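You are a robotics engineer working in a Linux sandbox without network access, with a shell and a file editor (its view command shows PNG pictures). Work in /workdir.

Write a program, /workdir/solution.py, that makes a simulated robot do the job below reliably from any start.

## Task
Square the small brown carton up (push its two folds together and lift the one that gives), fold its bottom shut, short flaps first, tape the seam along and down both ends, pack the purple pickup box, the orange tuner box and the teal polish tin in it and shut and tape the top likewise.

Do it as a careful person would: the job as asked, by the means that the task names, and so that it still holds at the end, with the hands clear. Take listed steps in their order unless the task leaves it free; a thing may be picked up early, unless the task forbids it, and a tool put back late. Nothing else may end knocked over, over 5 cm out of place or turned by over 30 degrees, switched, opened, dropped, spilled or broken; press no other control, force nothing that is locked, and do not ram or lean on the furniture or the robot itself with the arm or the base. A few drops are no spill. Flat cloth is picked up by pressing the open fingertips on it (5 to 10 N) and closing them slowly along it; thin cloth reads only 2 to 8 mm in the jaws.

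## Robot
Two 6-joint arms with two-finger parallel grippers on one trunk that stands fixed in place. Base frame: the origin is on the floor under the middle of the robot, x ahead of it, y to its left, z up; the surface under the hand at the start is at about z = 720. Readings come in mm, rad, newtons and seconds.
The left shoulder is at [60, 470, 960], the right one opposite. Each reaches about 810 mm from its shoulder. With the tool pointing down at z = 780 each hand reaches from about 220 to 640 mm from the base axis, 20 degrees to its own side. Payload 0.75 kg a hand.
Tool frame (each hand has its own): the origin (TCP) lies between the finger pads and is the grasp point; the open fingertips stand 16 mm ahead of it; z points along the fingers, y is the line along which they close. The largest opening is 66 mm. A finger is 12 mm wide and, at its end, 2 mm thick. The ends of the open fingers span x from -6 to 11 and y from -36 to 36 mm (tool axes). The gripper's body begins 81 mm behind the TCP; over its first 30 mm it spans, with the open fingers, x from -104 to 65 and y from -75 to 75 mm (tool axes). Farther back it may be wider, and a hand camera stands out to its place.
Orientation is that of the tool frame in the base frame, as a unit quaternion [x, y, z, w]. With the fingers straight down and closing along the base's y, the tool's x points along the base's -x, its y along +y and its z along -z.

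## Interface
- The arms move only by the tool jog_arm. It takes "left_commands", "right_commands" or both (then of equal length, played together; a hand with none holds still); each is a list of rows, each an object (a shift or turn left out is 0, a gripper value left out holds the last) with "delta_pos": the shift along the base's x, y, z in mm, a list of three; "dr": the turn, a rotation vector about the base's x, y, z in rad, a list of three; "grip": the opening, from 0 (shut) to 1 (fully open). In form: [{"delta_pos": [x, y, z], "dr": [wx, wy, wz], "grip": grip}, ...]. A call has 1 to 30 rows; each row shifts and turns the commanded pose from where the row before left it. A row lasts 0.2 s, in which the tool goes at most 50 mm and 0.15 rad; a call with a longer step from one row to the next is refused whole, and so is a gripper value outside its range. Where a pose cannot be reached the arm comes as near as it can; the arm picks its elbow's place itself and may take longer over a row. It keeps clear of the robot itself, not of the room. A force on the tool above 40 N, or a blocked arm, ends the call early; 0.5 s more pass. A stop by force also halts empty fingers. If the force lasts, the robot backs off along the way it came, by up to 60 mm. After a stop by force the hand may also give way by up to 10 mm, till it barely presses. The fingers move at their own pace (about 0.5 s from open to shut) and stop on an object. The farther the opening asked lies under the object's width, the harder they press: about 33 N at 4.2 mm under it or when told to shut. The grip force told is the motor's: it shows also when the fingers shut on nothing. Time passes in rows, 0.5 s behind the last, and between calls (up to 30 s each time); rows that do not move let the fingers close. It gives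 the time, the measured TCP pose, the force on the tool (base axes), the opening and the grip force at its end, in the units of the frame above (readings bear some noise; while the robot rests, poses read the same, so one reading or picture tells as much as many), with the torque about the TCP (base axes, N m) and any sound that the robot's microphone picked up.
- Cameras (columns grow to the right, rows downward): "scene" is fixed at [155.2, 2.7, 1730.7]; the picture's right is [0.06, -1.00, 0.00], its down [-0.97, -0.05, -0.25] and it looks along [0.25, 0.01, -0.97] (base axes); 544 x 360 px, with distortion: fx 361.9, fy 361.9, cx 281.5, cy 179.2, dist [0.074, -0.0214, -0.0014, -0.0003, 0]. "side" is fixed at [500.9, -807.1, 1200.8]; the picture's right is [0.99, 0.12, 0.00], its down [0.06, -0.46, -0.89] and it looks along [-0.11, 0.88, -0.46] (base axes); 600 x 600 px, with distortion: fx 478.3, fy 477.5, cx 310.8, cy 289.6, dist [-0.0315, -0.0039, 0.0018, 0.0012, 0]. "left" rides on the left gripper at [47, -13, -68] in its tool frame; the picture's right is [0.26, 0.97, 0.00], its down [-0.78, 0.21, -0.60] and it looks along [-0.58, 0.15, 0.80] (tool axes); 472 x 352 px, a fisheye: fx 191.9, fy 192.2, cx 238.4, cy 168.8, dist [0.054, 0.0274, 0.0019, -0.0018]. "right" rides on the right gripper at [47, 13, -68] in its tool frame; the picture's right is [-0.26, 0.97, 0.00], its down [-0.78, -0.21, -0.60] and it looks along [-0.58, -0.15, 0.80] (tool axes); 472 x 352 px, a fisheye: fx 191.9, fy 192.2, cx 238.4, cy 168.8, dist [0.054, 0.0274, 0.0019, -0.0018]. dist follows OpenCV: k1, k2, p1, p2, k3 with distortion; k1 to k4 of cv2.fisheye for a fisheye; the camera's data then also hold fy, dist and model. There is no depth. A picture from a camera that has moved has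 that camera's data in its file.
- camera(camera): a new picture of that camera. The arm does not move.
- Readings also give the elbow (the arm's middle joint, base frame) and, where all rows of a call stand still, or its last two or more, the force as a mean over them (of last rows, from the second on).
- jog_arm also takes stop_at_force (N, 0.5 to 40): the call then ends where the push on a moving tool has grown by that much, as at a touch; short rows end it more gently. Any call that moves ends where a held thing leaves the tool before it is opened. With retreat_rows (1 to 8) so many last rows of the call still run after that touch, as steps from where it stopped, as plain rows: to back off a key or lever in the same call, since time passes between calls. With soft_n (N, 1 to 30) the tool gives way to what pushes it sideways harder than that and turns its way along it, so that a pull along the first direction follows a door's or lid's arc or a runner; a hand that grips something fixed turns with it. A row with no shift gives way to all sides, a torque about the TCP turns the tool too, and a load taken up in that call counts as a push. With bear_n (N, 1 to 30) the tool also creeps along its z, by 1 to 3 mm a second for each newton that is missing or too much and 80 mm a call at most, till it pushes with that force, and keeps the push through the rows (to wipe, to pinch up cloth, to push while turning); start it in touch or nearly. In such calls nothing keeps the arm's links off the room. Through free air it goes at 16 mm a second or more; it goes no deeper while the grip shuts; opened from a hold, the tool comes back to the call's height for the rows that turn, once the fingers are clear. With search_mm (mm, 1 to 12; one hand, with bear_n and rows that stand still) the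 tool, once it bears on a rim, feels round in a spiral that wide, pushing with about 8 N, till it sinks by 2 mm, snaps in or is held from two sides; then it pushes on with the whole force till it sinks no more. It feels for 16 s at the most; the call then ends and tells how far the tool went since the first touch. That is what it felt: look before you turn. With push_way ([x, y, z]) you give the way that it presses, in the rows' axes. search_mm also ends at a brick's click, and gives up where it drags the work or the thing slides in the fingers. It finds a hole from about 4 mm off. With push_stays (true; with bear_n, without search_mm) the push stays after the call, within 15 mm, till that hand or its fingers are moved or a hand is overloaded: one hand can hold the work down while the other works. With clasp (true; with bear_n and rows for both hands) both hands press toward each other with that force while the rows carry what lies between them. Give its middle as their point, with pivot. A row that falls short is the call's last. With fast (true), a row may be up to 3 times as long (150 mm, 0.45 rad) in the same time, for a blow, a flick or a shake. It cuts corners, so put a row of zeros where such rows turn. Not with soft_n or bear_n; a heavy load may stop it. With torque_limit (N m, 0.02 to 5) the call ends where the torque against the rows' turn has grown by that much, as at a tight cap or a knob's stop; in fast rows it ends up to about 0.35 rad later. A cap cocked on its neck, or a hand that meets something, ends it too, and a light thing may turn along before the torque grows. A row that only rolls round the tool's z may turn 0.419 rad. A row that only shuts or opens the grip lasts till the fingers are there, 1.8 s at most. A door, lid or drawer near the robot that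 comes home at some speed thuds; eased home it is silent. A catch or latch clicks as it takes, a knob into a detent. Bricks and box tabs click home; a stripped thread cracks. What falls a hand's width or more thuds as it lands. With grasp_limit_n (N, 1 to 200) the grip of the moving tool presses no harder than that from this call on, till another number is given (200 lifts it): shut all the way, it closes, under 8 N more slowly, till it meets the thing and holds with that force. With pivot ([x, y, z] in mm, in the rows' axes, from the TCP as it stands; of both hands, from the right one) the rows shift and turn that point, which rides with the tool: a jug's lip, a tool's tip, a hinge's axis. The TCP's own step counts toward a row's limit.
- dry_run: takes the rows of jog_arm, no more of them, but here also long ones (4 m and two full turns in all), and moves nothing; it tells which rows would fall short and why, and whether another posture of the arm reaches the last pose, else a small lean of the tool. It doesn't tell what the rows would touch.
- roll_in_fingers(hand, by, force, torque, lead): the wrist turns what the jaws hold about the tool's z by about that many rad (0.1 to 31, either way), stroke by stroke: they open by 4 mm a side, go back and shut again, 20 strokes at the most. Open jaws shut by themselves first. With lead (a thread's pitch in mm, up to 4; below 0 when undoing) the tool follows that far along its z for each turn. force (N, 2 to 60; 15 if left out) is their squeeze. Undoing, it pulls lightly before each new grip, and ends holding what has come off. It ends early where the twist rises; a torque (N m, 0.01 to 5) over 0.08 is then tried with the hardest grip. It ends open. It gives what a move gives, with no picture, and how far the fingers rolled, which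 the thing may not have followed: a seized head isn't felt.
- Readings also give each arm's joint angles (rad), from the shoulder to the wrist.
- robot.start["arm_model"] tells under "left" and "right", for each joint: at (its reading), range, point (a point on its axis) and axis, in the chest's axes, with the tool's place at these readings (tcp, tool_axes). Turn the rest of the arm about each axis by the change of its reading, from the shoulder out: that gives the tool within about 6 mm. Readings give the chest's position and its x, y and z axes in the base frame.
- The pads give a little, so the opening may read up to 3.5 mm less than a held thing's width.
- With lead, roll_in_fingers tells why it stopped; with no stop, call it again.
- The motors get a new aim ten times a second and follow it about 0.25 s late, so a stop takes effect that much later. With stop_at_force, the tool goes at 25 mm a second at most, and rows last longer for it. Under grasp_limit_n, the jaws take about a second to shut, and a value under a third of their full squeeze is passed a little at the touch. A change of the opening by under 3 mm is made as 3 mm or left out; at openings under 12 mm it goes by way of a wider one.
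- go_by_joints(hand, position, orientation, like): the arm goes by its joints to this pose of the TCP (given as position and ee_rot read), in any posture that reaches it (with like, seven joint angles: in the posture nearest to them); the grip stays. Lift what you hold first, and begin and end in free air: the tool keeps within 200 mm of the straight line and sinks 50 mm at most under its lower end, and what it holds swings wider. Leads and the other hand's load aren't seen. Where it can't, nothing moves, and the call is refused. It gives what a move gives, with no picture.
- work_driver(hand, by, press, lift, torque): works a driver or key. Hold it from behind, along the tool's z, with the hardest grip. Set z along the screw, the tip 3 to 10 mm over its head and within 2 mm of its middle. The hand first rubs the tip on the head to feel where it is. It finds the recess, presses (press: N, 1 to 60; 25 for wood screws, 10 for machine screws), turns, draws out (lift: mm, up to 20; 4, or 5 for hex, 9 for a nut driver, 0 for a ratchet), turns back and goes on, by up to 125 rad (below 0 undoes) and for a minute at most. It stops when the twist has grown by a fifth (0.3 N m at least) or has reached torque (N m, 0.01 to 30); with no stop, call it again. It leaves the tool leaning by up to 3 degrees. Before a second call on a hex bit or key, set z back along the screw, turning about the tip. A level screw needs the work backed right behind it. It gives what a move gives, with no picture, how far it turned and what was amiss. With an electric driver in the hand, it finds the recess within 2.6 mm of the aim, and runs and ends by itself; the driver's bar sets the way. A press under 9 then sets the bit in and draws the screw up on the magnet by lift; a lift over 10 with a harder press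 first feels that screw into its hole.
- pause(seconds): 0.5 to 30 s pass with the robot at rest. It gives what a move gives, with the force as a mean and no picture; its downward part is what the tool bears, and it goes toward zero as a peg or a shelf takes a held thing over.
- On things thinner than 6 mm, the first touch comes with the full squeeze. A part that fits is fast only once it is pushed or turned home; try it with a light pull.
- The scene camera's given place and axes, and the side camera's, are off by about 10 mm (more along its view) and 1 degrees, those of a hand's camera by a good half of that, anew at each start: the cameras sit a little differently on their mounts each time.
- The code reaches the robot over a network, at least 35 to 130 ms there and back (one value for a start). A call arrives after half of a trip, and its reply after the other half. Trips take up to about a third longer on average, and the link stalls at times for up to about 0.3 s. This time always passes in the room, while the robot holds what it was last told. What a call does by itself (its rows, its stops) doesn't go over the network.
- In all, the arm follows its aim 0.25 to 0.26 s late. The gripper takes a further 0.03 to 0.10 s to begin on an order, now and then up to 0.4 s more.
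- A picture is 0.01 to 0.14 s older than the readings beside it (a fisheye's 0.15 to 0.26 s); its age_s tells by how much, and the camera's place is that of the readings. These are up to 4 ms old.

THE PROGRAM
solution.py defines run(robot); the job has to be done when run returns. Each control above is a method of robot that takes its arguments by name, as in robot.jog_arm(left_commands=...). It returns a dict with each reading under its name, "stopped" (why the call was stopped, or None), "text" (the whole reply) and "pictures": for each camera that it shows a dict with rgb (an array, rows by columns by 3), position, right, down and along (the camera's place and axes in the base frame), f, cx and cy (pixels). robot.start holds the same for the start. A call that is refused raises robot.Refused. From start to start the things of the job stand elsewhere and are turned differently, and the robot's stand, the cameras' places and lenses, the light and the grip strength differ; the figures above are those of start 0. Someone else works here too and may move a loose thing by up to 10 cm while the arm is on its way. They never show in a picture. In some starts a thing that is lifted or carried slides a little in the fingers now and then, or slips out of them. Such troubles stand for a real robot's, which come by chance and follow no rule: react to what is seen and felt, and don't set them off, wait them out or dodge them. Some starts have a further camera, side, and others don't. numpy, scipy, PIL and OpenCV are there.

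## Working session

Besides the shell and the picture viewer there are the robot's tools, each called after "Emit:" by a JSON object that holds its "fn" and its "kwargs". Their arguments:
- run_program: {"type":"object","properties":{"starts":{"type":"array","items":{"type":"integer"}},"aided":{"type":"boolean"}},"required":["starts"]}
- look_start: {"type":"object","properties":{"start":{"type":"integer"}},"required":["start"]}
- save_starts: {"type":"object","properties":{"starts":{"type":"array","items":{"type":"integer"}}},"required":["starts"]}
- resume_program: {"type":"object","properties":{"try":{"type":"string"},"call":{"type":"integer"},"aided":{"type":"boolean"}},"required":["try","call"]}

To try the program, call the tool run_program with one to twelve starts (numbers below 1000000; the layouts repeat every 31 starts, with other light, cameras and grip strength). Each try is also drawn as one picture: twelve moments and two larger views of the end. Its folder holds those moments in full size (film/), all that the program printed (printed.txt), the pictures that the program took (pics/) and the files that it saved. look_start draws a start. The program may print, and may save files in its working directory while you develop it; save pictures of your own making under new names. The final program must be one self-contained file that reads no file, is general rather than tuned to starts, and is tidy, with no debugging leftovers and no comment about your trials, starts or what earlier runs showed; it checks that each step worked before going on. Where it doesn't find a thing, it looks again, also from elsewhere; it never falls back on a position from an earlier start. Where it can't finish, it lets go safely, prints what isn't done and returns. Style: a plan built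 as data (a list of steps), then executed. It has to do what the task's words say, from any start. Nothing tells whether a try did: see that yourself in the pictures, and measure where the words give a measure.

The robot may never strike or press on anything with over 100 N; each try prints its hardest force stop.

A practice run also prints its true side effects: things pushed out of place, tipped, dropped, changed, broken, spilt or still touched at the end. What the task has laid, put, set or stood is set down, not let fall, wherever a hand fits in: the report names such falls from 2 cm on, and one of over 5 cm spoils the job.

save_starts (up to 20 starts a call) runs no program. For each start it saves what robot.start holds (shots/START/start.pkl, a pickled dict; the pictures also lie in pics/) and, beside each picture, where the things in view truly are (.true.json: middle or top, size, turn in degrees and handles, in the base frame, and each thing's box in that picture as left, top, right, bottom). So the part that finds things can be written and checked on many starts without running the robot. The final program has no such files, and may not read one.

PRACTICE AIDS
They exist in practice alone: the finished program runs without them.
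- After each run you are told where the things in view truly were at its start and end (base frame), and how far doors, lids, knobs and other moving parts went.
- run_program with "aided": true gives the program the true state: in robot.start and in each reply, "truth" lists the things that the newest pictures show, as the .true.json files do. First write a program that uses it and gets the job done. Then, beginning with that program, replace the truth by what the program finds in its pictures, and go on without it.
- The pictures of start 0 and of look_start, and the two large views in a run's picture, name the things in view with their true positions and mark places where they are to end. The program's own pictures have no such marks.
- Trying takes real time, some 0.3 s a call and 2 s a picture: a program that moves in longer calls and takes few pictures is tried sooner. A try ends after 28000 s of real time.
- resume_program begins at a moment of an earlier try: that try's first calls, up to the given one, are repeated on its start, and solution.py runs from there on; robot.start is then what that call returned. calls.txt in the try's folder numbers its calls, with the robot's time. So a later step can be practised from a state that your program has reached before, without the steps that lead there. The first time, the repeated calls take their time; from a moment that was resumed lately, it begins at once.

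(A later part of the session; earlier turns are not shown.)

```bash
cd /workdir && cat src/c_vision.py src/d_things.py
```

```text
# ---------------------------------------------------------------------------------------------------------------------
# Vision: cameras, and the fit of outline models to the edges in their pictures
# ---------------------------------------------------------------------------------------------------------------------
@dataclass
class Camera:
    place: np.ndarray
    axes: np.ndarray
    focal: np.ndarray
    centre: np.ndarray
    dist: np.ndarray
    fisheye: bool

    @classmethod
    def of(cls, picture):
        u, _, vt = np.linalg.svd(np.column_stack([picture['right'], picture['down'], picture['along']]))
        return cls(vec(*picture['position']), u @ vt, vec(picture['f'], picture.get('fy', picture['f'])),
                   vec(picture['cx'], picture['cy']), vec(*picture.get('dist', [0] * 5)),
                   picture.get('model') == 'fisheye')

    def moved(self, by, about=None):
        """The camera shifted by the first three values and turned by the last three, about itself or a point."""
        about, turned = self.place if about is None else about, rotation(by[3:6])
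        return replace(self, place=about + by[:3] + turned @ (self.place - about), axes=turned @ self.axes)

    def pixel(self, points):
        q, k = (points - self.place) @ self.axes, self.dist
        if self.fisheye:
            r = norm(q[..., :2]) + 1e-9
            t = np.arctan2(r, q[..., 2])
            d = q[..., :2] * (t * np.polyval([*k[3::-1], 1], np.minimum(t * t, 3)) / r)[..., None]
        else:
            d = q[..., :2] / np.maximum(q[..., 2:], 1e-3)
            x, y = d[..., 0], d[..., 1]
            r2 = np.minimum(x * x + y * y, 2)
            skew = np.stack([2 * k[2] * x * y + k[3] * (r2 + 2 * x * x), k[2] * (r2 + 2 * y * y) + 2 * k[3] * x * y], -1)
            d = d * np.polyval([k[4], k[1], k[0], 1], r2)[..., None] + skew
        return d * self.focal + self.centre

    def ray(self, pixels):
        want = (np.asarray(pixels, float) - self.centre) / self.focal
        d = want.copy()
        for _ in range(25):
            r = norm(d)[..., None] + 1e-9
            q = np.concatenate([d * np.sin(r) / r, np.cos(r)] if self.fisheye else [d, np.ones_like(r)], -1)
            way = unit(q) @ self.axes.T
            d = d + 0.6 * (want - (self.pixel(self.place + way * 100) - self.centre) / self.focal)
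        return way

    def on_level(self, pixels, z):
        way = self.ray(pixels)
        return self.place + way * ((z - self.place[2]) / way[..., 2])[..., None]


def sample(image, pixels):
    """The image's values at pixel positions of any shape; zero outside it."""
    flat = np.clip(pixels, -1e4, 1e4).astype(np.float32).reshape(-1, 2)
    padded = np.resize(flat, (-(-len(flat) // 1024), 1024, 2))
    values = cv2.remap(image, padded, None, cv2.INTER_LINEAR).reshape(-1, *image.shape[2:])
    return values[:len(flat)].reshape(pixels.shape[:-1] + image.shape[2:])


def above(value, level, softness):
    return np.clip((value - level) / softness + 0.5, 0, 1)


class View:
    """A picture with its camera, and which of its pixels are not taken up by the robot."""

    def __init__(self, picture):
        self.given = self.camera = Camera.of(picture)
        self.rgb, self.hand, self.told = picture['rgb'], None, None
        red, green, blue = np.log(cv2.GaussianBlur(self.rgb.astype(np.float32), (0, 0), 0.7) + 6).transpose(2, 0, 1)
        self.tone, self.redness, self.yellowness = (red + green + blue) / 3, red - green, green - blue
        self.marks = np.dstack([self.tone, 2.0 * self.yellowness - 2.4 * self.redness, 0.5 * (red - blue)])
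        self.usable = np.zeros(self.tone.shape, np.float32)
        self.usable[3:-3, 3:-3] = 1
        if self.camera.fisheye:
            rows, columns = np.indices(self.tone.shape)
            self.usable *= np.hypot(columns - self.camera.centre[0], rows - self.camera.centre[1]) < 226

    def leave_out(self, points, margin=3):
        """Ignore the pixels covered by the convex body with these corners."""
        pairs = (points[:, None] + points[None]).reshape(-1, 3) / 2
        ahead = pairs[unit(pairs - self.camera.place) @ self.camera.axes[:, 2] > 0.15]
        if len(ahead):
            hull = cv2.convexHull(np.round(self.camera.pixel(ahead)).astype(np.int32))
            cv2.fillPoly(self.usable, [hull], 0)
            cv2.polylines(self.usable, [hull], True, 0, 2 * margin + 1)

    def colours(self):
        """How much each pixel is of each named colour, from 0 to 1, judged against the table's own colour."""
        x, y = np.meshgrid(np.arange(220, 590, 8.0), np.arange(-600, 380, 8.0))
        pixels = self.camera.pixel(np.dstack([x, y, np.full_like(x, TABLE)]))
        planes = np.dstack([self.tone, self.redness, self.yellowness])
        seen = sample(planes, pixels)[sample(self.usable, pixels) > 0.99]
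        tone, redness, yellowness = np.median(seen if len(seen) > 50 else planes[self.usable > 0], axis=0)
        r, y = (self.redness - redness) / (redness + yellowness), (self.yellowness - yellowness) / (redness + yellowness)
        hue = np.degrees(np.arctan2(self.yellowness, self.redness) - np.arctan2(yellowness, redness))
        maps = {'card': above(hue, 3.8, 4) * above(r + y, -0.45, 0.2) * above(-hue, -25, 5),
                'purple': above(-y, 0.65, 0.3) * above(r, -0.45, 0.2),
                'orange': above(r + y, 0.55, 0.4) * above(y, 0.2, 0.2),
                'red': above(r, 0.55, 0.3) * above(-y, -0.3, 0.3),
                'white': above(-r - y, 0.35, 0.2) * above(self.tone - tone, 0.4, 0.2),
                'grey': above(-r - y, 0.25, 0.3)}
        return {**maps, 'any': np.max(list(maps.values()), axis=0)}

    def edge_strength(self, pixels, normals, offsets):
        """How much like an edge the picture is, from 0 to 1, at the offsets across each piece of outline."""
        along = normals[..., ::-1] * (1, -1)
        grid = pixels[:, None] + normals[:, None] * offsets[:, None]
        change = sum(sample(self.marks, grid + (along * a + normals * 0.8)[:, None])
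                     - sample(self.marks, grid + (along * a - normals * 0.8)[:, None]) for a in (-3, -1, 1, 3)) / 4
        size = norm(change)
        crest = (size >= np.roll(size, 1, 1)) & (size >= np.roll(size, -1, 1))
        crest[:, 0] = crest[:, -1] = False
        return crest * size ** 2 / (size ** 2 + 0.07 ** 2) * (sample(self.usable, grid) > 0.99)


@dataclass
class Outline:
    """Straight edges that may show in a picture, and the parallelograms that may hide them."""
    edges: np.ndarray
    faces: np.ndarray

    def __add__(self, other):
        return Outline(np.concatenate([self.edges, other.edges]), np.concatenate([self.faces, other.faces]))

    @classmethod
    def of_box(cls, box):
        corners = box.corners()
        return cls(corners[BOX_EDGES], corners[BOX_FACES])

    @classmethod
    def of_rounded(cls, box, eye):
        """A box with rounded edges, which shows only its silhouette; the other edges shrink to nothing."""
        outline, local = cls.of_box(box), (eye - box.middle) @ box.axes
        for k, (i, j) in enumerate(BOX_EDGES):
            facing = (local * CORNERS[i] > box.size / 2)[CORNERS[i] == CORNERS[j]]
            if facing.sum() != 1:
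                outline.edges[k, 1] = outline.edges[k, 0]
        return outline

    @classmethod
    def of_faces(cls, faces):
        faces = np.array(faces)
        return cls(np.stack([faces, np.roll(faces, -1, 1)], 2).reshape(-1, 2, 3), faces)

    @classmethod
    def of_drum(cls, middle, axes, radius, length, eye):
        """A cylinder along the third of the axes, as seen from the eye."""
        local = (eye - middle) @ axes
        graze = np.degrees(np.arccos(min(1, radius / (norm(local[:2]) + 1e-9))))
        angles = azimuth(local) + np.r_[np.arange(0, 360, 22.5), graze, -graze]
        ring = np.column_stack([cosd(angles), sind(angles)]) @ axes[:, :2].T * radius
        low, high = middle + ring - axes[:, 2] * length / 2, middle + ring + axes[:, 2] * length / 2
        i, j = np.arange(16), np.arange(1, 17) % 16
        edges = [np.stack(pair, 1) for pair in ((low[i], low[j]), (high[i], high[j]), (low[16:], high[16:]))]
        caps = [rim[k:16:4] for rim in (low, high) for k in range(4)]
        return cls(np.concatenate(edges), np.concatenate([np.stack([low[i], low[j], high[j], high[i]], 1), caps]))

    def points(self, which, share):
        return self.edges[which, 0] + (self.edges[which, 1] - self.edges[which, 0]) * share[:, None]

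    def hides(self, eye, points):
        origin, a, b = self.faces[:, 0], self.faces[:, 1] - self.faces[:, 0], self.faces[:, 3] - self.faces[:, 0]
        normal, way = np.cross(a, b), points - eye
        reach = ((origin - eye) * normal).sum(1) / (way @ normal.T + 1e-9)
        hit = eye + way[:, None] * reach[..., None] - origin
        area = (normal ** 2).sum(1)
        u, v = (hit * np.cross(b, normal)).sum(2) / area, (hit * np.cross(normal, a)).sum(2) / area
        ahead = (reach > 0) & ((1 - reach) * norm(way)[:, None] > 4)
        return (ahead & (u > 0) & (u < 1) & (v > 0) & (v < 1)).any(1)

    def pieces(self, view, camera, step=7, everywhere=False):
        """The pieces of the edges that show: their edge, their place along it, their pixel and their normal."""
        ends = camera.pixel(self.edges)
        counts = np.clip(np.round(norm(ends[:, 1] - ends[:, 0]) / step), 1, 40).astype(int)
        which = np.repeat(np.arange(len(counts)), counts)
        share = np.concatenate([(np.arange(n) + 0.5) / n for n in counts])
        points = self.points(which, share)
        pixels = camera.pixel(points)
        along = camera.pixel(self.points(which, share + 0.01)) - pixels
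        shown = ((sample(view.usable, pixels) > 0.99) | everywhere) & ~self.hides(camera.place, points)
        shown &= norm(along) * 100 / counts[which] > 1.5
        return which[shown], share[shown], pixels[shown], unit(along[shown, ::-1] * (1, -1))


@dataclass
class Fit:
    values: np.ndarray
    match: float
    count: int
    doubt: np.ndarray
    score: float


def fit(model, guess, spread, blurs=(4, 3, 2, 1.5, 1, 0.8, 0.7), start=None):
    """Move the model's values, known to within the spread, till its outlines lie on edges.

    The model gives a list of (view, camera, outline) for any values. The blurs, in pixels, narrow round by round."""
    guess, spread = np.array(guess, float), np.array(spread, float)
    values, free = np.array(guess if start is None else start, float), np.flatnonzero(spread)
    for blur in blurs:
        nudged = [model(values + np.eye(len(values))[i] * spread[i] * 0.01) for i in free]
        offsets = np.linspace(-1, 1, 4 * int(2.5 * blur + 1) + 1) * int(2.5 * blur + 1)
        normal, pull, found = np.eye(len(free)), (guess - values)[free] / spread[free], [np.zeros(0)]
        for k, (view, camera, outline) in enumerate(model(values)):
            which, share, pixels, normals = outline.pieces(view, camera)
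            if not len(which):
                continue
            likely = view.edge_strength(pixels, normals, offsets) * np.exp(-0.5 * (offsets / blur) ** 2)
            total = likely.sum(1)
            miss = likely @ offsets / (total + 1e-9)
            slope = np.array([((m[k][1].pixel(m[k][2].points(which, share)) - pixels) * normals).sum(1) * 100
                              for m in nudged]).T
            weight = total / (total + 0.25) / (blur ** 2 + 0.5)
            normal, pull = normal + slope.T @ (slope * weight[:, None]), pull + slope.T @ (weight * miss)
            found.append(np.minimum(total, 1))
        values[free] += np.linalg.solve(normal, pull) * spread[free]
    found, doubt = np.concatenate(found), np.zeros(len(values))
    doubt[free] = np.sqrt(np.diag(np.linalg.inv(normal))) * spread[free]
    score = np.log((found + 0.15) / 0.4).sum() - 0.5 * (((values - guess)[free] / spread[free]) ** 2).sum()
    return Fit(values, found.sum() / max(len(found), 1), len(found), doubt, score)


def slab(a, b, length, width):
    """The distance from a rectangle in a thing's top, below zero inside it."""
    return lambda u, v: np.maximum(np.abs(u - a) - length / 2, np.abs(v - b) - width / 2)


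def disc(a, b, radius):
    return lambda u, v: np.hypot(u - a, v - b) - radius


def locate(view, paint, z, around, radius, yaws, cell=3.0):
    """For each yaw: how well and where, at the height z, the patches of colour stand out from what is round them."""
    reach = np.arange(-70, 71) * cell
    u, v = np.meshgrid(reach, reach)
    half = int(max(np.hypot(u, v)[shape(u, v) < 15].max() for _, shape in paint) / cell) + 1
    u, v = np.meshgrid(*[np.arange(-half, half + 1) * cell] * 2)
    x, y = np.meshgrid(*[np.arange(-int(radius / cell) - half, int(radius / cell) + half + 1) * cell] * 2)
    pixels = view.camera.pixel(at_height(around, z) + x[..., None] * X + y[..., None] * Y)
    colours, usable = view.colours(), sample(view.usable, pixels)
    maps = {name: (sample(colours[name].astype(np.float32), pixels) - 0.15) * usable for name, _ in paint}
    peaks = []
    for yaw in yaws:
        score = 0
        for name, shape in paint:
            d = shape(u * cosd(yaw) + v * sind(yaw), v * cosd(yaw) - u * sind(yaw))
            inside, ring = d < 0, (d > 2) & (d < 15)
            kernel = (inside / inside.sum() - ring / ring.sum()) / len(paint)
            score = score + cv2.matchTemplate(maps[name], kernel.astype(np.float32), cv2.TM_CCORR)
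        row, column = np.unravel_index(score.argmax(), score.shape)
        peaks.append((score[row, column], yaw, at_height(around, z) + vec(x[0, column + half], y[row + half, 0], 0)))
    return peaks


# ---------------------------------------------------------------------------------------------------------------------
# The things of the job
# ---------------------------------------------------------------------------------------------------------------------
LONG, SHORT, FLAP, CARD = 210.0, 140.0, 70.0, 3.5
LONG_HINGE, SHORT_HINGE = 50.5, 47.0
TOP, BOTTOM = 0, 1
FRONT, RIGHT, BACK, LEFT = range(4)


@dataclass
class Thing:
    middle: np.ndarray
    axes: np.ndarray
    spread, weight = (10, 10, 3), 1.0

    @property
    def yaw(self):
        return azimuth(self.axes[:, 0])

    def moved(self, by):
        """Shifted by the first two values and turned about the upright by the third."""
        return replace(self, middle=self.middle + at_height(by, 0), axes=turn(Z, by[2]) @ self.axes)

    def placed(self, place, yaw):
        return self.moved([*(place - self.middle)[:2], yaw - self.yaw])

    def point(self, *local):
        return self.middle + self.axes @ vec(*local)

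    def within(self, pose):
        """The thing in the axes of a tool at the pose."""
        return replace(self, middle=pose.R.T @ (self.middle - pose.p), axes=pose.R.T @ self.axes)

    def carried(self, pose):
        return replace(self, middle=pose.point(self.middle), axes=pose.R @ self.axes)

    def holding(self, grip, moved):
        """The hand's pose that brings the thing, held at the grip, to where the moved one is."""
        turned = moved.axes @ self.axes.T
        return Pose(moved.middle + turned @ (grip.p - self.middle), turned @ grip.R)


@dataclass
class Block(Thing):
    """A box of goods, whose top has a white strip along one side, or the board that the goods lie on."""
    size: np.ndarray
    colour: str

    def boxes(self):
        return [Box(self.middle, self.axes, self.size)]

    def paint(self):
        length, width, _ = self.size
        if self.colour == 'any':
            return [('any', slab(0, 0, length, width))]
        return [(self.colour, slab(0, -width / 8, length, width * 3 / 4)), ('white', slab(0, width * 3 / 8, length, width / 4))]

    def outline(self, eye):
        outline = Outline.of_box(self.boxes()[0])
        if self.colour != 'any':
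            strip = [self.point(*self.size * (end, 0.25, 0.5)) for end in (-0.5, 0.5)]
            outline.edges = np.concatenate([outline.edges, [strip]])
        return outline


@dataclass
class Tin(Block):
    def paint(self):
        return [('grey', disc(0, 0, self.size[0] / 2))]

    def outline(self, eye):
        return Outline.of_drum(self.middle, self.axes, self.size[0] / 2, self.size[2], eye)


@dataclass
class Gun(Thing):
    """The tape gun. Its first axis runs from the handle to the roller, its third along the roller."""
    size, weight = vec(307, 125, 58), 4.5
    ROLL, HANDLE, ROLLER, GRIP = vec(38.4, 8.4, 0), vec(-84, -18, 0), vec(142.5, -51, 0), vec(-46, -18, -8)

    @property
    def spread(self):
        return Thing.spread if self.axes[2, 2] > 0.9 else (3, 3, 3, 2.5, 8, 5)

    def moved(self, by):
        """Six values shift it and turn it about the grip, in its own axes."""
        if len(by) == 3:
            return super().moved(by)
        axes = self.axes @ rotation(by[3:])
        return Gun(self.point(*self.GRIP + by[:3]) - axes @ self.GRIP, axes)

    def boxes(self):
        return [Box(self.point(*middle), self.axes, vec(*size)) for middle, size in (
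            (self.HANDLE, (140, 24, 36)), (self.ROLL, (110, 110, 58)), ((125, -40, 0), (60, 46, 58)))]

    def paint(self):
        return [('red', slab(*self.HANDLE[:2], 130, 26)), ('red', disc(*self.ROLL[:2], 36))]

    def outline(self, eye):
        hub = Outline.of_drum(self.point(*self.ROLL + 23.5 * Z), self.axes, 36.6, 0, eye)
        return (Outline.of_drum(self.point(*self.ROLL), self.axes, 54, 47, eye) + Outline(hub.edges[:16], hub.faces[:0])
                + Outline.of_drum(self.point(*self.ROLLER), self.axes, 12, 49, eye)
                + Outline.of_rounded(Box(self.point(*self.HANDLE), self.axes, vec(127, 18, 30)), eye))


@dataclass
class Carton(Thing):
    """Its axes run along the front wall, from front to back and to the bottom end. Shear is the angle at its folds.

    Bends holds how far the flaps are folded in: by end (top, bottom) and by wall (front, right, back, left)."""
    shear: float
    bends: np.ndarray

    @property
    def slant(self):
        return self.axes @ vec(cosd(self.shear), sind(self.shear), 0)

    @property
    def upper_end(self):
        return BOTTOM if self.axes[2, 2] > 0 else TOP

    @property
    def lying(self):
        return self.axes[2, 1] > 0.7

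    @property
    def flat(self):
        return self.shear < 10

    @property
    def spread(self):
        return Thing.spread + (() if self.flat else (6,) if self.lying else (5, 8, 8, 8, 8))

    def moved(self, by):
        """Five further values change the shear and the bends of the upper flaps. A lying front wall stays put."""
        carton = super().moved(by)
        if len(by) > 3:
            fold, carton.shear, carton.bends = carton.at(-1, -1), self.shear + by[3], self.bends.copy()
            carton.bends[self.upper_end, :len(by) - 4] += by[4:]
            if self.lying:
                carton.middle = carton.middle + fold - carton.at(-1, -1)
        return carton

    def at(self, along, across, height=0):
        """A point by its shares of the half length and half width, and by mm toward the bottom end."""
        return self.middle + self.axes[:, 0] * along * LONG / 2 + self.slant * across * SHORT / 2 + self.axes[:, 2] * height

    def faces(self):
        """The four walls, then the flaps of the top and the bottom; the first side of a flap is its hinge."""
        corners, down = [self.at(*c) for c in ((-1, -1), (1, -1), (1, 1), (-1, 1))], self.axes[:, 2]
        walls, flaps = [], {-1: [], 1: []}
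        for k in range(4):
            along = unit(corners[(k + 1) % 4] - corners[k])
            out = np.cross(along, down)
            a, b = corners[k] + (out - along) * CARD / 2, corners[(k + 1) % 4] + (out + along) * CARD / 2
            half = down * (SHORT_HINGE if k % 2 else LONG_HINGE)
            walls.append([a - half, b - half, b + half, a + half])
            for end, bend in zip((-1, 1), self.bends[:, k]):
                leaf = FLAP * (down * end * cosd(bend) - out * sind(bend))
                c, d = a + along * 4 + half * end, b - along * 4 + half * end
                flaps[end].append([c, d, d + leaf, c + leaf])
        return np.array(walls + flaps[-1] + flaps[1])

    def hinge(self, wall, end=None):
        """The middle of a flap's hinge, at the upper end unless another is named, and the way out through its wall."""
        faces = self.faces()
        a, b, _, c = faces[wall]
        return faces[4 + 4 * (self.upper_end if end is None else end) + wall, :2].mean(0), unit(np.cross(b - a, c - a))

    def sheared(self, shear):
        return self.moved([0, 0, 0, shear - self.shear])

    def bent(self, *bends):
        return self.moved([0, 0, 0, 0, *(bends - self.bends[self.upper_end])])

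    def boxes(self):
        return [Box(f.mean(0), np.column_stack([unit(f[1] - f[0]), unit(f[3] - f[0]), unit(np.cross(f[1] - f[0], f[3] - f[0]))]),
                    vec(norm(f[1] - f[0]), norm(f[3] - f[0]), 2 * CARD)) for f in self.faces()]

    def paint(self):
        return [('card', slab(0, 0, LONG + SHORT, 2 * (LONG_HINGE + FLAP)))]

    def outline(self, eye):
        faces = self.faces()
        edges = np.stack([faces, np.roll(faces, -1, 1)], 2)
        creased = self.bends.ravel() > 15
        return Outline(np.concatenate([edges[:4, 1], edges[4:, 1:].reshape(-1, 2, 3), edges[4:, 0][creased]]), faces)


def flat_carton():
    return Carton(vec(0, 0, TABLE + 6), np.column_stack([X, Z, -Y]), 2.0, np.zeros((2, 4)))


def standing_carton(x, y, yaw, upper_end):
    up = 1 if upper_end == BOTTOM else -1
    bends = np.zeros((2, 4)) if upper_end == BOTTOM else np.array([[0.0] * 4, [90.0] * 4])
    return Carton(vec(x, y, TABLE + LONG_HINGE + (FLAP if upper_end == BOTTOM else CARD / 2)),
                  np.column_stack([heading(yaw), heading(yaw + 90) * up, Z * up]), 90.0, bends)


def order_board():
    return Block(vec(0, 0, TABLE + 4.5), np.eye(3), vec(150, 290, 9), 'any')


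def goods():
    def on_board(kind, size, colour):
        return kind(vec(0, 0, TABLE + 9 + size[2] / 2), np.eye(3), vec(*size), colour)

    return {'purple box': on_board(Block, (100, 55, 40), 'purple'), 'orange box': on_board(Block, (95, 50, 45), 'orange'),
            'tin': on_board(Tin, (52, 52, 50), 'grey')}


def outline_of(things, eye):
    outlines = [thing.outline(eye) for thing in things]
    return sum(outlines[1:], outlines[0])
```

```bash
cd /workdir && cat src/e_sight.py src/f_job.py
```

```text
# ---------------------------------------------------------------------------------------------------------------------
# Looking: pictures, finding things in them, and the calibration of cameras and joints
# ---------------------------------------------------------------------------------------------------------------------
def mounted(view, zero_error, mount_error):
    """Where a hand's camera truly was, given the errors of the joints' zeros and of its mount."""
    told, true = view.hand.pose(view.told), view.hand.pose(view.told + zero_error)
    camera = view.given.moved(np.r_[told.R @ mount_error[:3], told.R @ mount_error[3:]])
    return camera.moved(np.r_[true.p - told.p, turn_between(told.R, true.R)], told.p)


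def view_of(picture, name, hands, error):
    view = View(picture)
    view.name, view.hand = name, next((hand for hand in hands if hand.name == name), None)
    if view.hand:
        view.told = view.hand.joints - view.hand.zero_error
        view.camera = mounted(view, view.hand.zero_error, view.hand.mount_error)
    else:
        view.camera = view.given.moved(error)
    for hand in hands:
        elbow, wrist, tcp, forearm, _, tool = hand.links(hand.joints)
        parts = gripper_parts(hand.gap, hand.side)
        for part in parts[:3] if hand is view.hand else parts:
            view.leave_out(tcp + part @ tool.T, 7 if hand is view.hand else 2)
        if hand is not view.hand:
            cube = CORNERS @ forearm.T * 36
            for a, b in ((hand.shoulder, elbow), (elbow, wrist), (wrist, tcp - tool[:, 2] * 150)):
                view.leave_out(np.concatenate([a + cube, b + cube]), 2)
    return view


def refine(things, views, spread=(12, 12, 4), blurs=(4, 3, 2, 1.5, 1, 0.8, 0.7), start=None, others=()):
    """The things moved onto their edges in the views, and how well they match there. Others may hide them."""
    count = len(spread) * len(things)
    screens = [box.corners()[BOX_FACES] for other in others for box in other.boxes()]

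    def moved(values):
        return [thing.moved(by) for thing, by in zip(things, values[:count].reshape(len(things), -1))]

    def model(values):
        shown, result = moved(values), []
        for view, by in zip(views, values[count:].reshape(-1, 6)):
            outline = outline_of(shown, view.camera.place)
            result.append((view, view.camera.moved(by), Outline(outline.edges, np.concatenate([outline.faces, *screens]))))
        return result

    wobbles = [vec(2, 2, 2, 0.4, 0.4, 0.4) * bool(view.hand and len(views) > 1) for view in views]
    spreads = np.concatenate([np.tile(spread, len(things)), *wobbles])
    result = fit(model, np.zeros(len(spreads)), spreads, blurs, None if start is None else np.r_[start, np.zeros(6 * len(views))])
    return moved(result.values), result


def sweep(thing, views, radius, yaws, count=4):
    """The few places near a thing's own that lay its outline best on edges in views from afar, with their scores."""
    dx, dy = np.meshgrid(*[np.arange(-radius, radius + 1, 3.0)] * 2)
    scores = np.zeros((len(yaws), *dx.shape))
    for view in views:
        slopes = [cv2.Sobel(view.marks, -1, *order, scale=0.2) for order in ((1, 0), (0, 1))]
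        layers = []
        for angle in np.arange(0, 180, 22.5):
            size = norm(slopes[0] * cosd(angle) + slopes[1] * sind(angle)).astype(np.float32)
            size = size ** 2 / (size ** 2 + 0.07 ** 2)
            layers.append((cv2.GaussianBlur(size, (0, 0), 0.8) - cv2.GaussianBlur(size, (0, 0), 5)) * view.usable)
        for score, yaw in zip(scores, yaws):
            outline = thing.moved([0, 0, yaw]).outline(view.camera.place)
            which, share, pixels, normals = outline.pieces(view, view.camera, 9, everywhere=True)
            points = outline.points(which, share)
            steps = [(view.camera.pixel(points + way * 40) - view.camera.pixel(points - way * 40)) / 80 for way in (X, Y)]
            for pixel, normal, a, b in zip(pixels, normals, *steps):
                layer = layers[round(azimuth(normal) / 22.5) % 8]
                score += sample(layer, pixel + dx[..., None] * a + dy[..., None] * b)
    found = []
    for _ in range(count):
        k, row, column = np.unravel_index(scores.argmax(), scores.shape)
        found.append((scores[k, row, column], thing.moved([dx[row, column], dy[row, column], yaws[k]])))
        scores[max(k - 2, 0):k + 3, max(row - 3, 0):row + 4, max(column - 3, 0):column + 4] = -np.inf
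    return found


def slot_depth(carton, view):
    """How much darker the flat carton is where the slots between its upper flaps should be."""
    along, out = np.meshgrid(np.arange(-14, 15, 2.0), np.r_[-112:-58:4, 60:114:4])
    points = carton.at(-1, 1) + along[..., None] * carton.axes[:, 0] + out[..., None] * carton.axes[:, 2]
    pixels = view.camera.pixel(points)
    tones = sample(view.tone, pixels)[(sample(view.usable, pixels) > 0.99).all(1)]
    return np.median(tones) - tones.mean(0).min() if len(tones) else 0.0


def spot(thing, view, around, radius):
    """Find a thing that lies on the table by its colours and then its edges, or None."""
    top = TABLE + 8 if isinstance(thing, Carton) else thing.middle[2] + thing.size[2] / 2
    plain = len(thing.paint()) == 1
    yaws = [0] if isinstance(thing, Tin) else range(0, 180 if plain else 360, 4 if plain else 6)
    peaks = locate(view, thing.paint(), top, around, radius, yaws, 4.0 if plain and len(yaws) > 1 else 2.5)
    score, yaw, place = max(peaks)
    if isinstance(thing, Carton):
        guesses = [max(thing.placed(place, yaw), thing.placed(place, yaw + 180), key=lambda c: slot_depth(c, view))]
    else:
        rival = max((peak for peak in peaks if abs(wrap(peak[1] - yaw)) > 90), default=(0,))
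        guesses = [thing.placed(place, yaw)] + ([thing.placed(rival[2], rival[1])] if rival[0] > 0.7 * score else [])
    (found,), result = max((refine([guess], [view]) for guess in guesses), key=lambda found: found[1].score)
    return found if score > 0.3 and result.match > 0.3 else None


def find_leaflet(view):
    """A leaning wall that stands for the leaflet, set on the edge of its white face that is nearest to the robot."""
    white = cv2.morphologyEx((view.colours()['white'] * view.usable > 0.7).astype(np.uint8), cv2.MORPH_CLOSE, np.ones((5, 5)))
    _, labels, stats, _ = cv2.connectedComponentsWithStats(white)
    points = view.camera.on_level(np.argwhere(labels > 0)[:, ::-1], TABLE)
    inside = (points[:, 0] > 480) & (points[:, 0] < 1100) & (np.abs(points[:, 1]) < 650)
    parts = labels[labels > 0]
    if inside.sum() < 300:
        return []
    hull = cv2.convexHull(points[inside & (parts == np.bincount(parts[inside]).argmax()), :2].astype(np.float32))[:, 0]
    hull = cv2.approxPolyDP(hull, 8, True)[:, 0]
    a, b = max(zip(hull, np.roll(hull, -1, 0)), key=lambda side: side[0][1] - side[1][1])
    axes = turn(Z, azimuth(a - b) - 90) @ turn(Y, 20)
    return [Box(at_height((a + b) / 2, TABLE) + axes @ vec(50, 0, 140), axes, vec(100, max(norm(a - b), 420) + 30, 300))]


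def align(view, things):
    """How the view's camera has to be moved to see the things where they are taken to be, or None."""
    outline = outline_of(things, view.camera.place)

    def model(by):
        return [(view, view.given.moved(by), outline)]

    spread, step = ([16] * 3 + [4] * 3, 3) if view.hand else ([14] * 3 + [1.5] * 3, 1)
    tries = np.concatenate([np.zeros((1, 3)), CORNERS, np.eye(3) * 2, np.eye(3) * -2]) * step
    rough = max((fit(model, np.zeros(6), spread, (7, 6, 5, 4, 3, 2, 1.5), np.r_[0, 0, 0, angles]) for angles in tries),
                key=lambda result: result.score)
    fine = fit(model, np.zeros(6), spread, (2, 1.5, 1, 1), rough.values)
    return fine.values if fine.match > 0.42 and fine.count > 50 else None


def bundle(things, starts, hands, blurs, loose=(30, 30, 3)):
    """Fit the things, the cameras and the joints' zeros together, from how each view is taken to lie off.

    Sets the hands' errors and the views' cameras; a view that fits ill with the rest is left out."""
    wobble, first = [1.5, 1.5, 1.5, 0.3, 0.3, 0.3], 24 + 3 * len(things)

    def parts(values):
        arms = {hand: (np.radians(part[:6]), part[6:]) for hand, part in zip(hands, values[:24].reshape(2, 12))}
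        moved = [thing.moved(by) for thing, by in zip(things, values[24:first].reshape(-1, 3))]
        return moved, arms, dict(zip(starts, values[first:].reshape(-1, 6)))

    def model(values):
        moved, arms, offs = parts(values)
        outline = outline_of(moved, None)
        return [(view, (mounted(view, *arms[view.hand]) if view.hand else view.given).moved(by), outline)
                for view, by in offs.items()]

    while True:
        spread = np.concatenate([[1.5, 1.5, 1.5, 4, 1.5, 3, 4, 4, 7, 0.6, 0.6, 0.6] * 2, list(loose) * len(things),
                                 *(wobble if view.hand else [10, 10, 10, 1, 1, 1] for view in starts)])
        start = np.concatenate([*(np.r_[np.degrees(hand.zero_error), hand.mount_error] for hand in hands),
                                np.zeros(3 * len(things)), *starts.values()])
        moved, arms, offs = parts(fit(model, np.zeros(len(spread)), spread, blurs, start).values)
        odd = {view: norm(by / wobble) for view, by in offs.items() if view.hand}
        if max(odd.values(), default=0) < 4.5:
            break
        del starts[max(odd, key=odd.get)]
    for hand in hands:
        hand.zero_error, hand.mount_error = arms[hand]
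    return moved, offs


def calibrate(things, views, hands, loose=(30, 30, 3)):
    """Make all views agree, first on the first thing alone. Gives the things and how each view of use lay off."""
    starts = {view: align(view, things[:1]) for view in views}
    (lead,), offs = bundle(things[:1], {v: by for v, by in starts.items() if by is not None}, hands, (1, 1.5, 1.5, 1, 1), loose)
    before = views[0].camera
    for view in views:
        view.camera = mounted(view, view.hand.zero_error, view.hand.mount_error) if view.hand else view.given
        view.camera = view.camera.moved(offs.get(view, np.zeros(6)))
    others = [thing.placed(views[0].camera.on_level(before.pixel(thing.middle), thing.middle[2]), thing.yaw) for thing in things[1:]]
    if loose[0]:
        others, _ = refine(others, views, blurs=(6, 5, 4, 3, 2, 1.5))
    else:
        others = things[1:]
    starts = {view: offs.get(view, np.zeros(6)) for view in views if view.hand or view in offs}
    return bundle([lead, *others], starts, hands, (3, 2, 1.5, 1, 1, 0.8), loose)


# ---------------------------------------------------------------------------------------------------------------------
# What is known of the bench, and the moves and looks that all steps share
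# ---------------------------------------------------------------------------------------------------------------------
PARK = (285, 552, 1090, 20, 10, 0)
LOOKOUTS = [(450, 200, 920, -80, 50, 160), (280, -30, 940, 10, 25, -5), (330, 100, 970, -30, 20, 0),
            (420, 220, 920, -125, 35, -35), (270, -30, 930, 20, 50, -130), (260, 290, 920, -80, 30, -25)]


def posture(hand, row):
    """Joint angles for a row of x, y, z, azimuth, tilt and roll of the left hand; mirrored for the right one."""
    x, y, z, toward, tilt, roll = row
    return hand.track([Pose(vec(x, y * hand.side, z), aim(toward * hand.side, tilt, roll * hand.side))], False)[0][0]


def lack(have, ample):
    """A cost that is 0 where there is ample room and 1 where there is none."""
    return max(0.0, 1 - have / ample) ** 2


def strain(hand, poses, boxes):
    """The cost of following the poses past the boxes, and the joint angles to begin with."""
    options, steps = [], in_step({hand: poses}, 200, 50)[hand]
    hardest = int(np.argmax([norm(pose.force) for pose in steps]))
    for flipped in (False, True):
        q, room = hand.track(steps, flipped)
        cost = lack(room, 0.2) + 0.02 * (flipped != (hand.joints[4] < 0))
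        if cost < 30:
            stretch = norm(hand.pose(q[hardest] + hand.give(q[hardest], steps[hardest])).p - hand.pose(q[hardest]).p)
            cost += lack(64 - stretch, 16) + lack(hand.clearance(q, boxes, max(pose.gap or 0 for pose in poses)).min(), 25)
        options.append((cost, q[0]))
    return min(options, key=lambda option: option[0])


def room_for(thing, boxes):
    """How far the thing keeps off the boxes, seen from above."""
    corners = np.array([box.corners() for box in thing.boxes()])[:, BOX_EDGES]
    points = corners[:, :, :1] + (corners[:, :, 1:] - corners[:, :, :1]) * np.linspace(0, 1, 5)[:, None]
    return min(replace(box, size=box.size + Z * 400).distance(points).min() for box in boxes)


def descend(cost, values, steps):
    """Values near the given ones at which the cost is low, by trying ever shorter steps along each of them."""
    values = np.array(values, float)
    best = cost(values)
    for size in (1, 0.5, 0.25):
        for _ in range(6):
            tries = [values + step * size for step in np.concatenate([np.diag(steps), -np.diag(steps)])]
            costs = [cost(attempt) for attempt in tries]
            if min(costs) >= best:
                break
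            best, values = min(costs), tries[int(np.argmin(costs))]
    return best, values


def minimise(cost, *ranges):
    """The least cost and its values, from the best few points of a grid."""
    starts = sorted(product(*ranges), key=cost)[:3]
    return min((descend(cost, start, [(r[1] - r[0]) / 2 for r in ranges]) for start in starts), key=lambda found: found[0])


class Job(Rig):
    def __init__(self, robot):
        super().__init__(robot)
        self.errors = {name: np.zeros(6) for name in ('scene', 'side') if name in robot.start['pictures']}
        self.things, self.leaflet = {}, []

    @property
    def carton(self):
        return self.things['carton']

    def obstacles(self, *but):
        return self.leaflet + [box for name, thing in self.things.items() if name not in but for box in thing.boxes()]

    def views(self, *hands, fixed=True):
        """New pictures from the hands' cameras and from those that stand still."""
        if hands:
            self.wait(0.5)
        return [view_of(self.call('camera', camera=name)['pictures'][name], name, self.hands, self.errors.get(name))
                for name in [*(self.errors if fixed else ()), *(hand.name for hand in hands)]]

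    def park(self, *hands):
        for hand in hands or self.hands:
            if np.abs(posture(hand, PARK) - hand.joints).max() > 0.15:
                self.swing(hand, posture(hand, PARK), self.obstacles(), JAWS)

    def reach(self, hand, poses, *touched):
        """Go to the first pose in a posture from which the hand can follow the rest."""
        cost, q = strain(hand, poses, self.obstacles(*touched))
        if cost > 2.5:
            raise Trouble(f'the {hand.name} hand has no room for its next move')
        self.swing(hand, q, self.obstacles(), poses[0].gap)

    def grasp(self, hand, what, least, most, force=200):
        self.grip({hand: 0}, grasp_limit_n=force)
        if not least < hand.gap < most:
            raise Trouble(f'the {what} is not between the fingers')
        hand.holds = what

    def effort(self, paths, *touched):
        boxes = self.obstacles(*touched)
        return sum(strain(hand, poses, boxes)[0] for hand, poses in paths.items())

    def both(self, pairs):
        """Paths for the two hands from pairs of poses."""
        return {hand: list(poses) for hand, poses in zip(self.hands, zip(*pairs))}

    def look(self, name, views, guesses=(), radius=0, angle=0):
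        """Bring a thing's place up to date, searching so far round the guesses. False if it is not seen there."""
        guesses = list(guesses or [self.things[name]])
        others = [other for key, other in self.things.items() if key not in (name, 'board')]
        if radius:
            afar, yaws = [view for view in views if not view.hand], np.arange(-angle, angle + 1, 3)
            peaks = sorted((peak for guess in guesses for peak in sweep(guess, afar, radius, yaws)), key=lambda peak: -peak[0])
            guesses = guesses[:1] + [guess for _, guess in peaks[:5]]
        (found,), result = max((refine([guess], views, guess.spread, others=others) for guess in guesses),
                               key=lambda found: found[1].score)
        seen = result.match > 0.4 and result.count > 12
        if seen:
            self.things[name] = found
        self.noted(name, found, result)
        return seen

    def see(self, name, *guesses):
        """Find a thing again, with the hands out of the way."""
        self.park()
        views = self.views()
        if not any(self.look(name, views, guesses, radius, angle) for radius, angle in ((39, 15), (126, 36))):
            raise Trouble(f'the {name} is not where or as it should be')
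        return self.things[name]

    def check(self, name, *hands):
        """A last look at a thing from the hands that are about to touch it."""
        before = self.things[name]
        if not self.look(name, self.views(*hands)) or norm(self.things[name].middle - before.middle) > 20:
            raise Trouble(f'the {name} has moved')
        return self.things[name]

    def noted(self, *what):
        pass

    def find(self, name, thing, around, radius):
        """Look for a thing that lies flat: from above, and failing that from the side and with the hands."""
        def all_views():
            yield from self.views()
            for hand, row in product(self.hands, LOOKOUTS[1:3]):
                self.park(self.other(hand))
                self.swing(hand, posture(hand, row), self.obstacles(), JAWS)
                yield from self.views(hand, fixed=False)

        self.things.pop(name, None)
        for view in all_views():
            if self.spot_in(view, name, thing, around, radius):
                return
        raise Trouble(f'the {name} is not to be seen')

    def spot_in(self, view, name, thing, around, radius):
        usable = view.usable.copy()
        for box in self.obstacles('board', *(goods() if name == 'board' else ())):
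            view.leave_out(box.corners(), 0)
        found, view.usable = spot(thing, view, around, radius), usable
        if found:
            self.things[name] = found
        return bool(found)


def survey(job):
    """Find all things, and learn from them where the cameras and the fingertips truly are."""
    job.things.clear()
    job.park()
    fixed = job.views()
    job.leaflet = find_leaflet(fixed[0])
    wanted = [('carton', flat_carton(), vec(400, -150, 0), 280), ('board', order_board(), vec(420, 200, 0), 280),
              *((name, thing, vec(420, 200, 0), 330) for name, thing in goods().items()),
              ('gun', Gun(vec(0, 0, TABLE + 29), np.eye(3)), vec(400, -480, 0), 240)]
    for name, *search in wanted:
        if not job.spot_in(fixed[0], name, *search):
            job.find(name, *search)
            job.park()
    views = list(fixed)
    for hand in job.hands:
        for row in LOOKOUTS:
            job.swing(hand, posture(hand, row), job.obstacles(), JAWS)
            views += job.views(hand, fixed=False)
        job.park(hand)
    marks = ['carton', 'board', 'purple box', 'orange box']
    fitted, offs = calibrate([job.things[name] for name in marks], views, job.hands)
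    if fixed[0] not in offs or min(sum(view.hand is hand for view in offs) for hand in job.hands) < 4:
        raise Trouble('the pictures do not agree with each other')
    job.errors = {view.name: offs[view] for view in fixed if view in offs}
    job.things.update(zip(marks, fitted))
    views = job.views()
    for name, *search in wanted:
        if name not in marks or not job.look(name, views):
            del job.things[name]
            if not job.spot_in(views[0], name, *search):
                job.find(name, *search)
            job.look(name, views)
    job.gun_home = job.things['gun']
```

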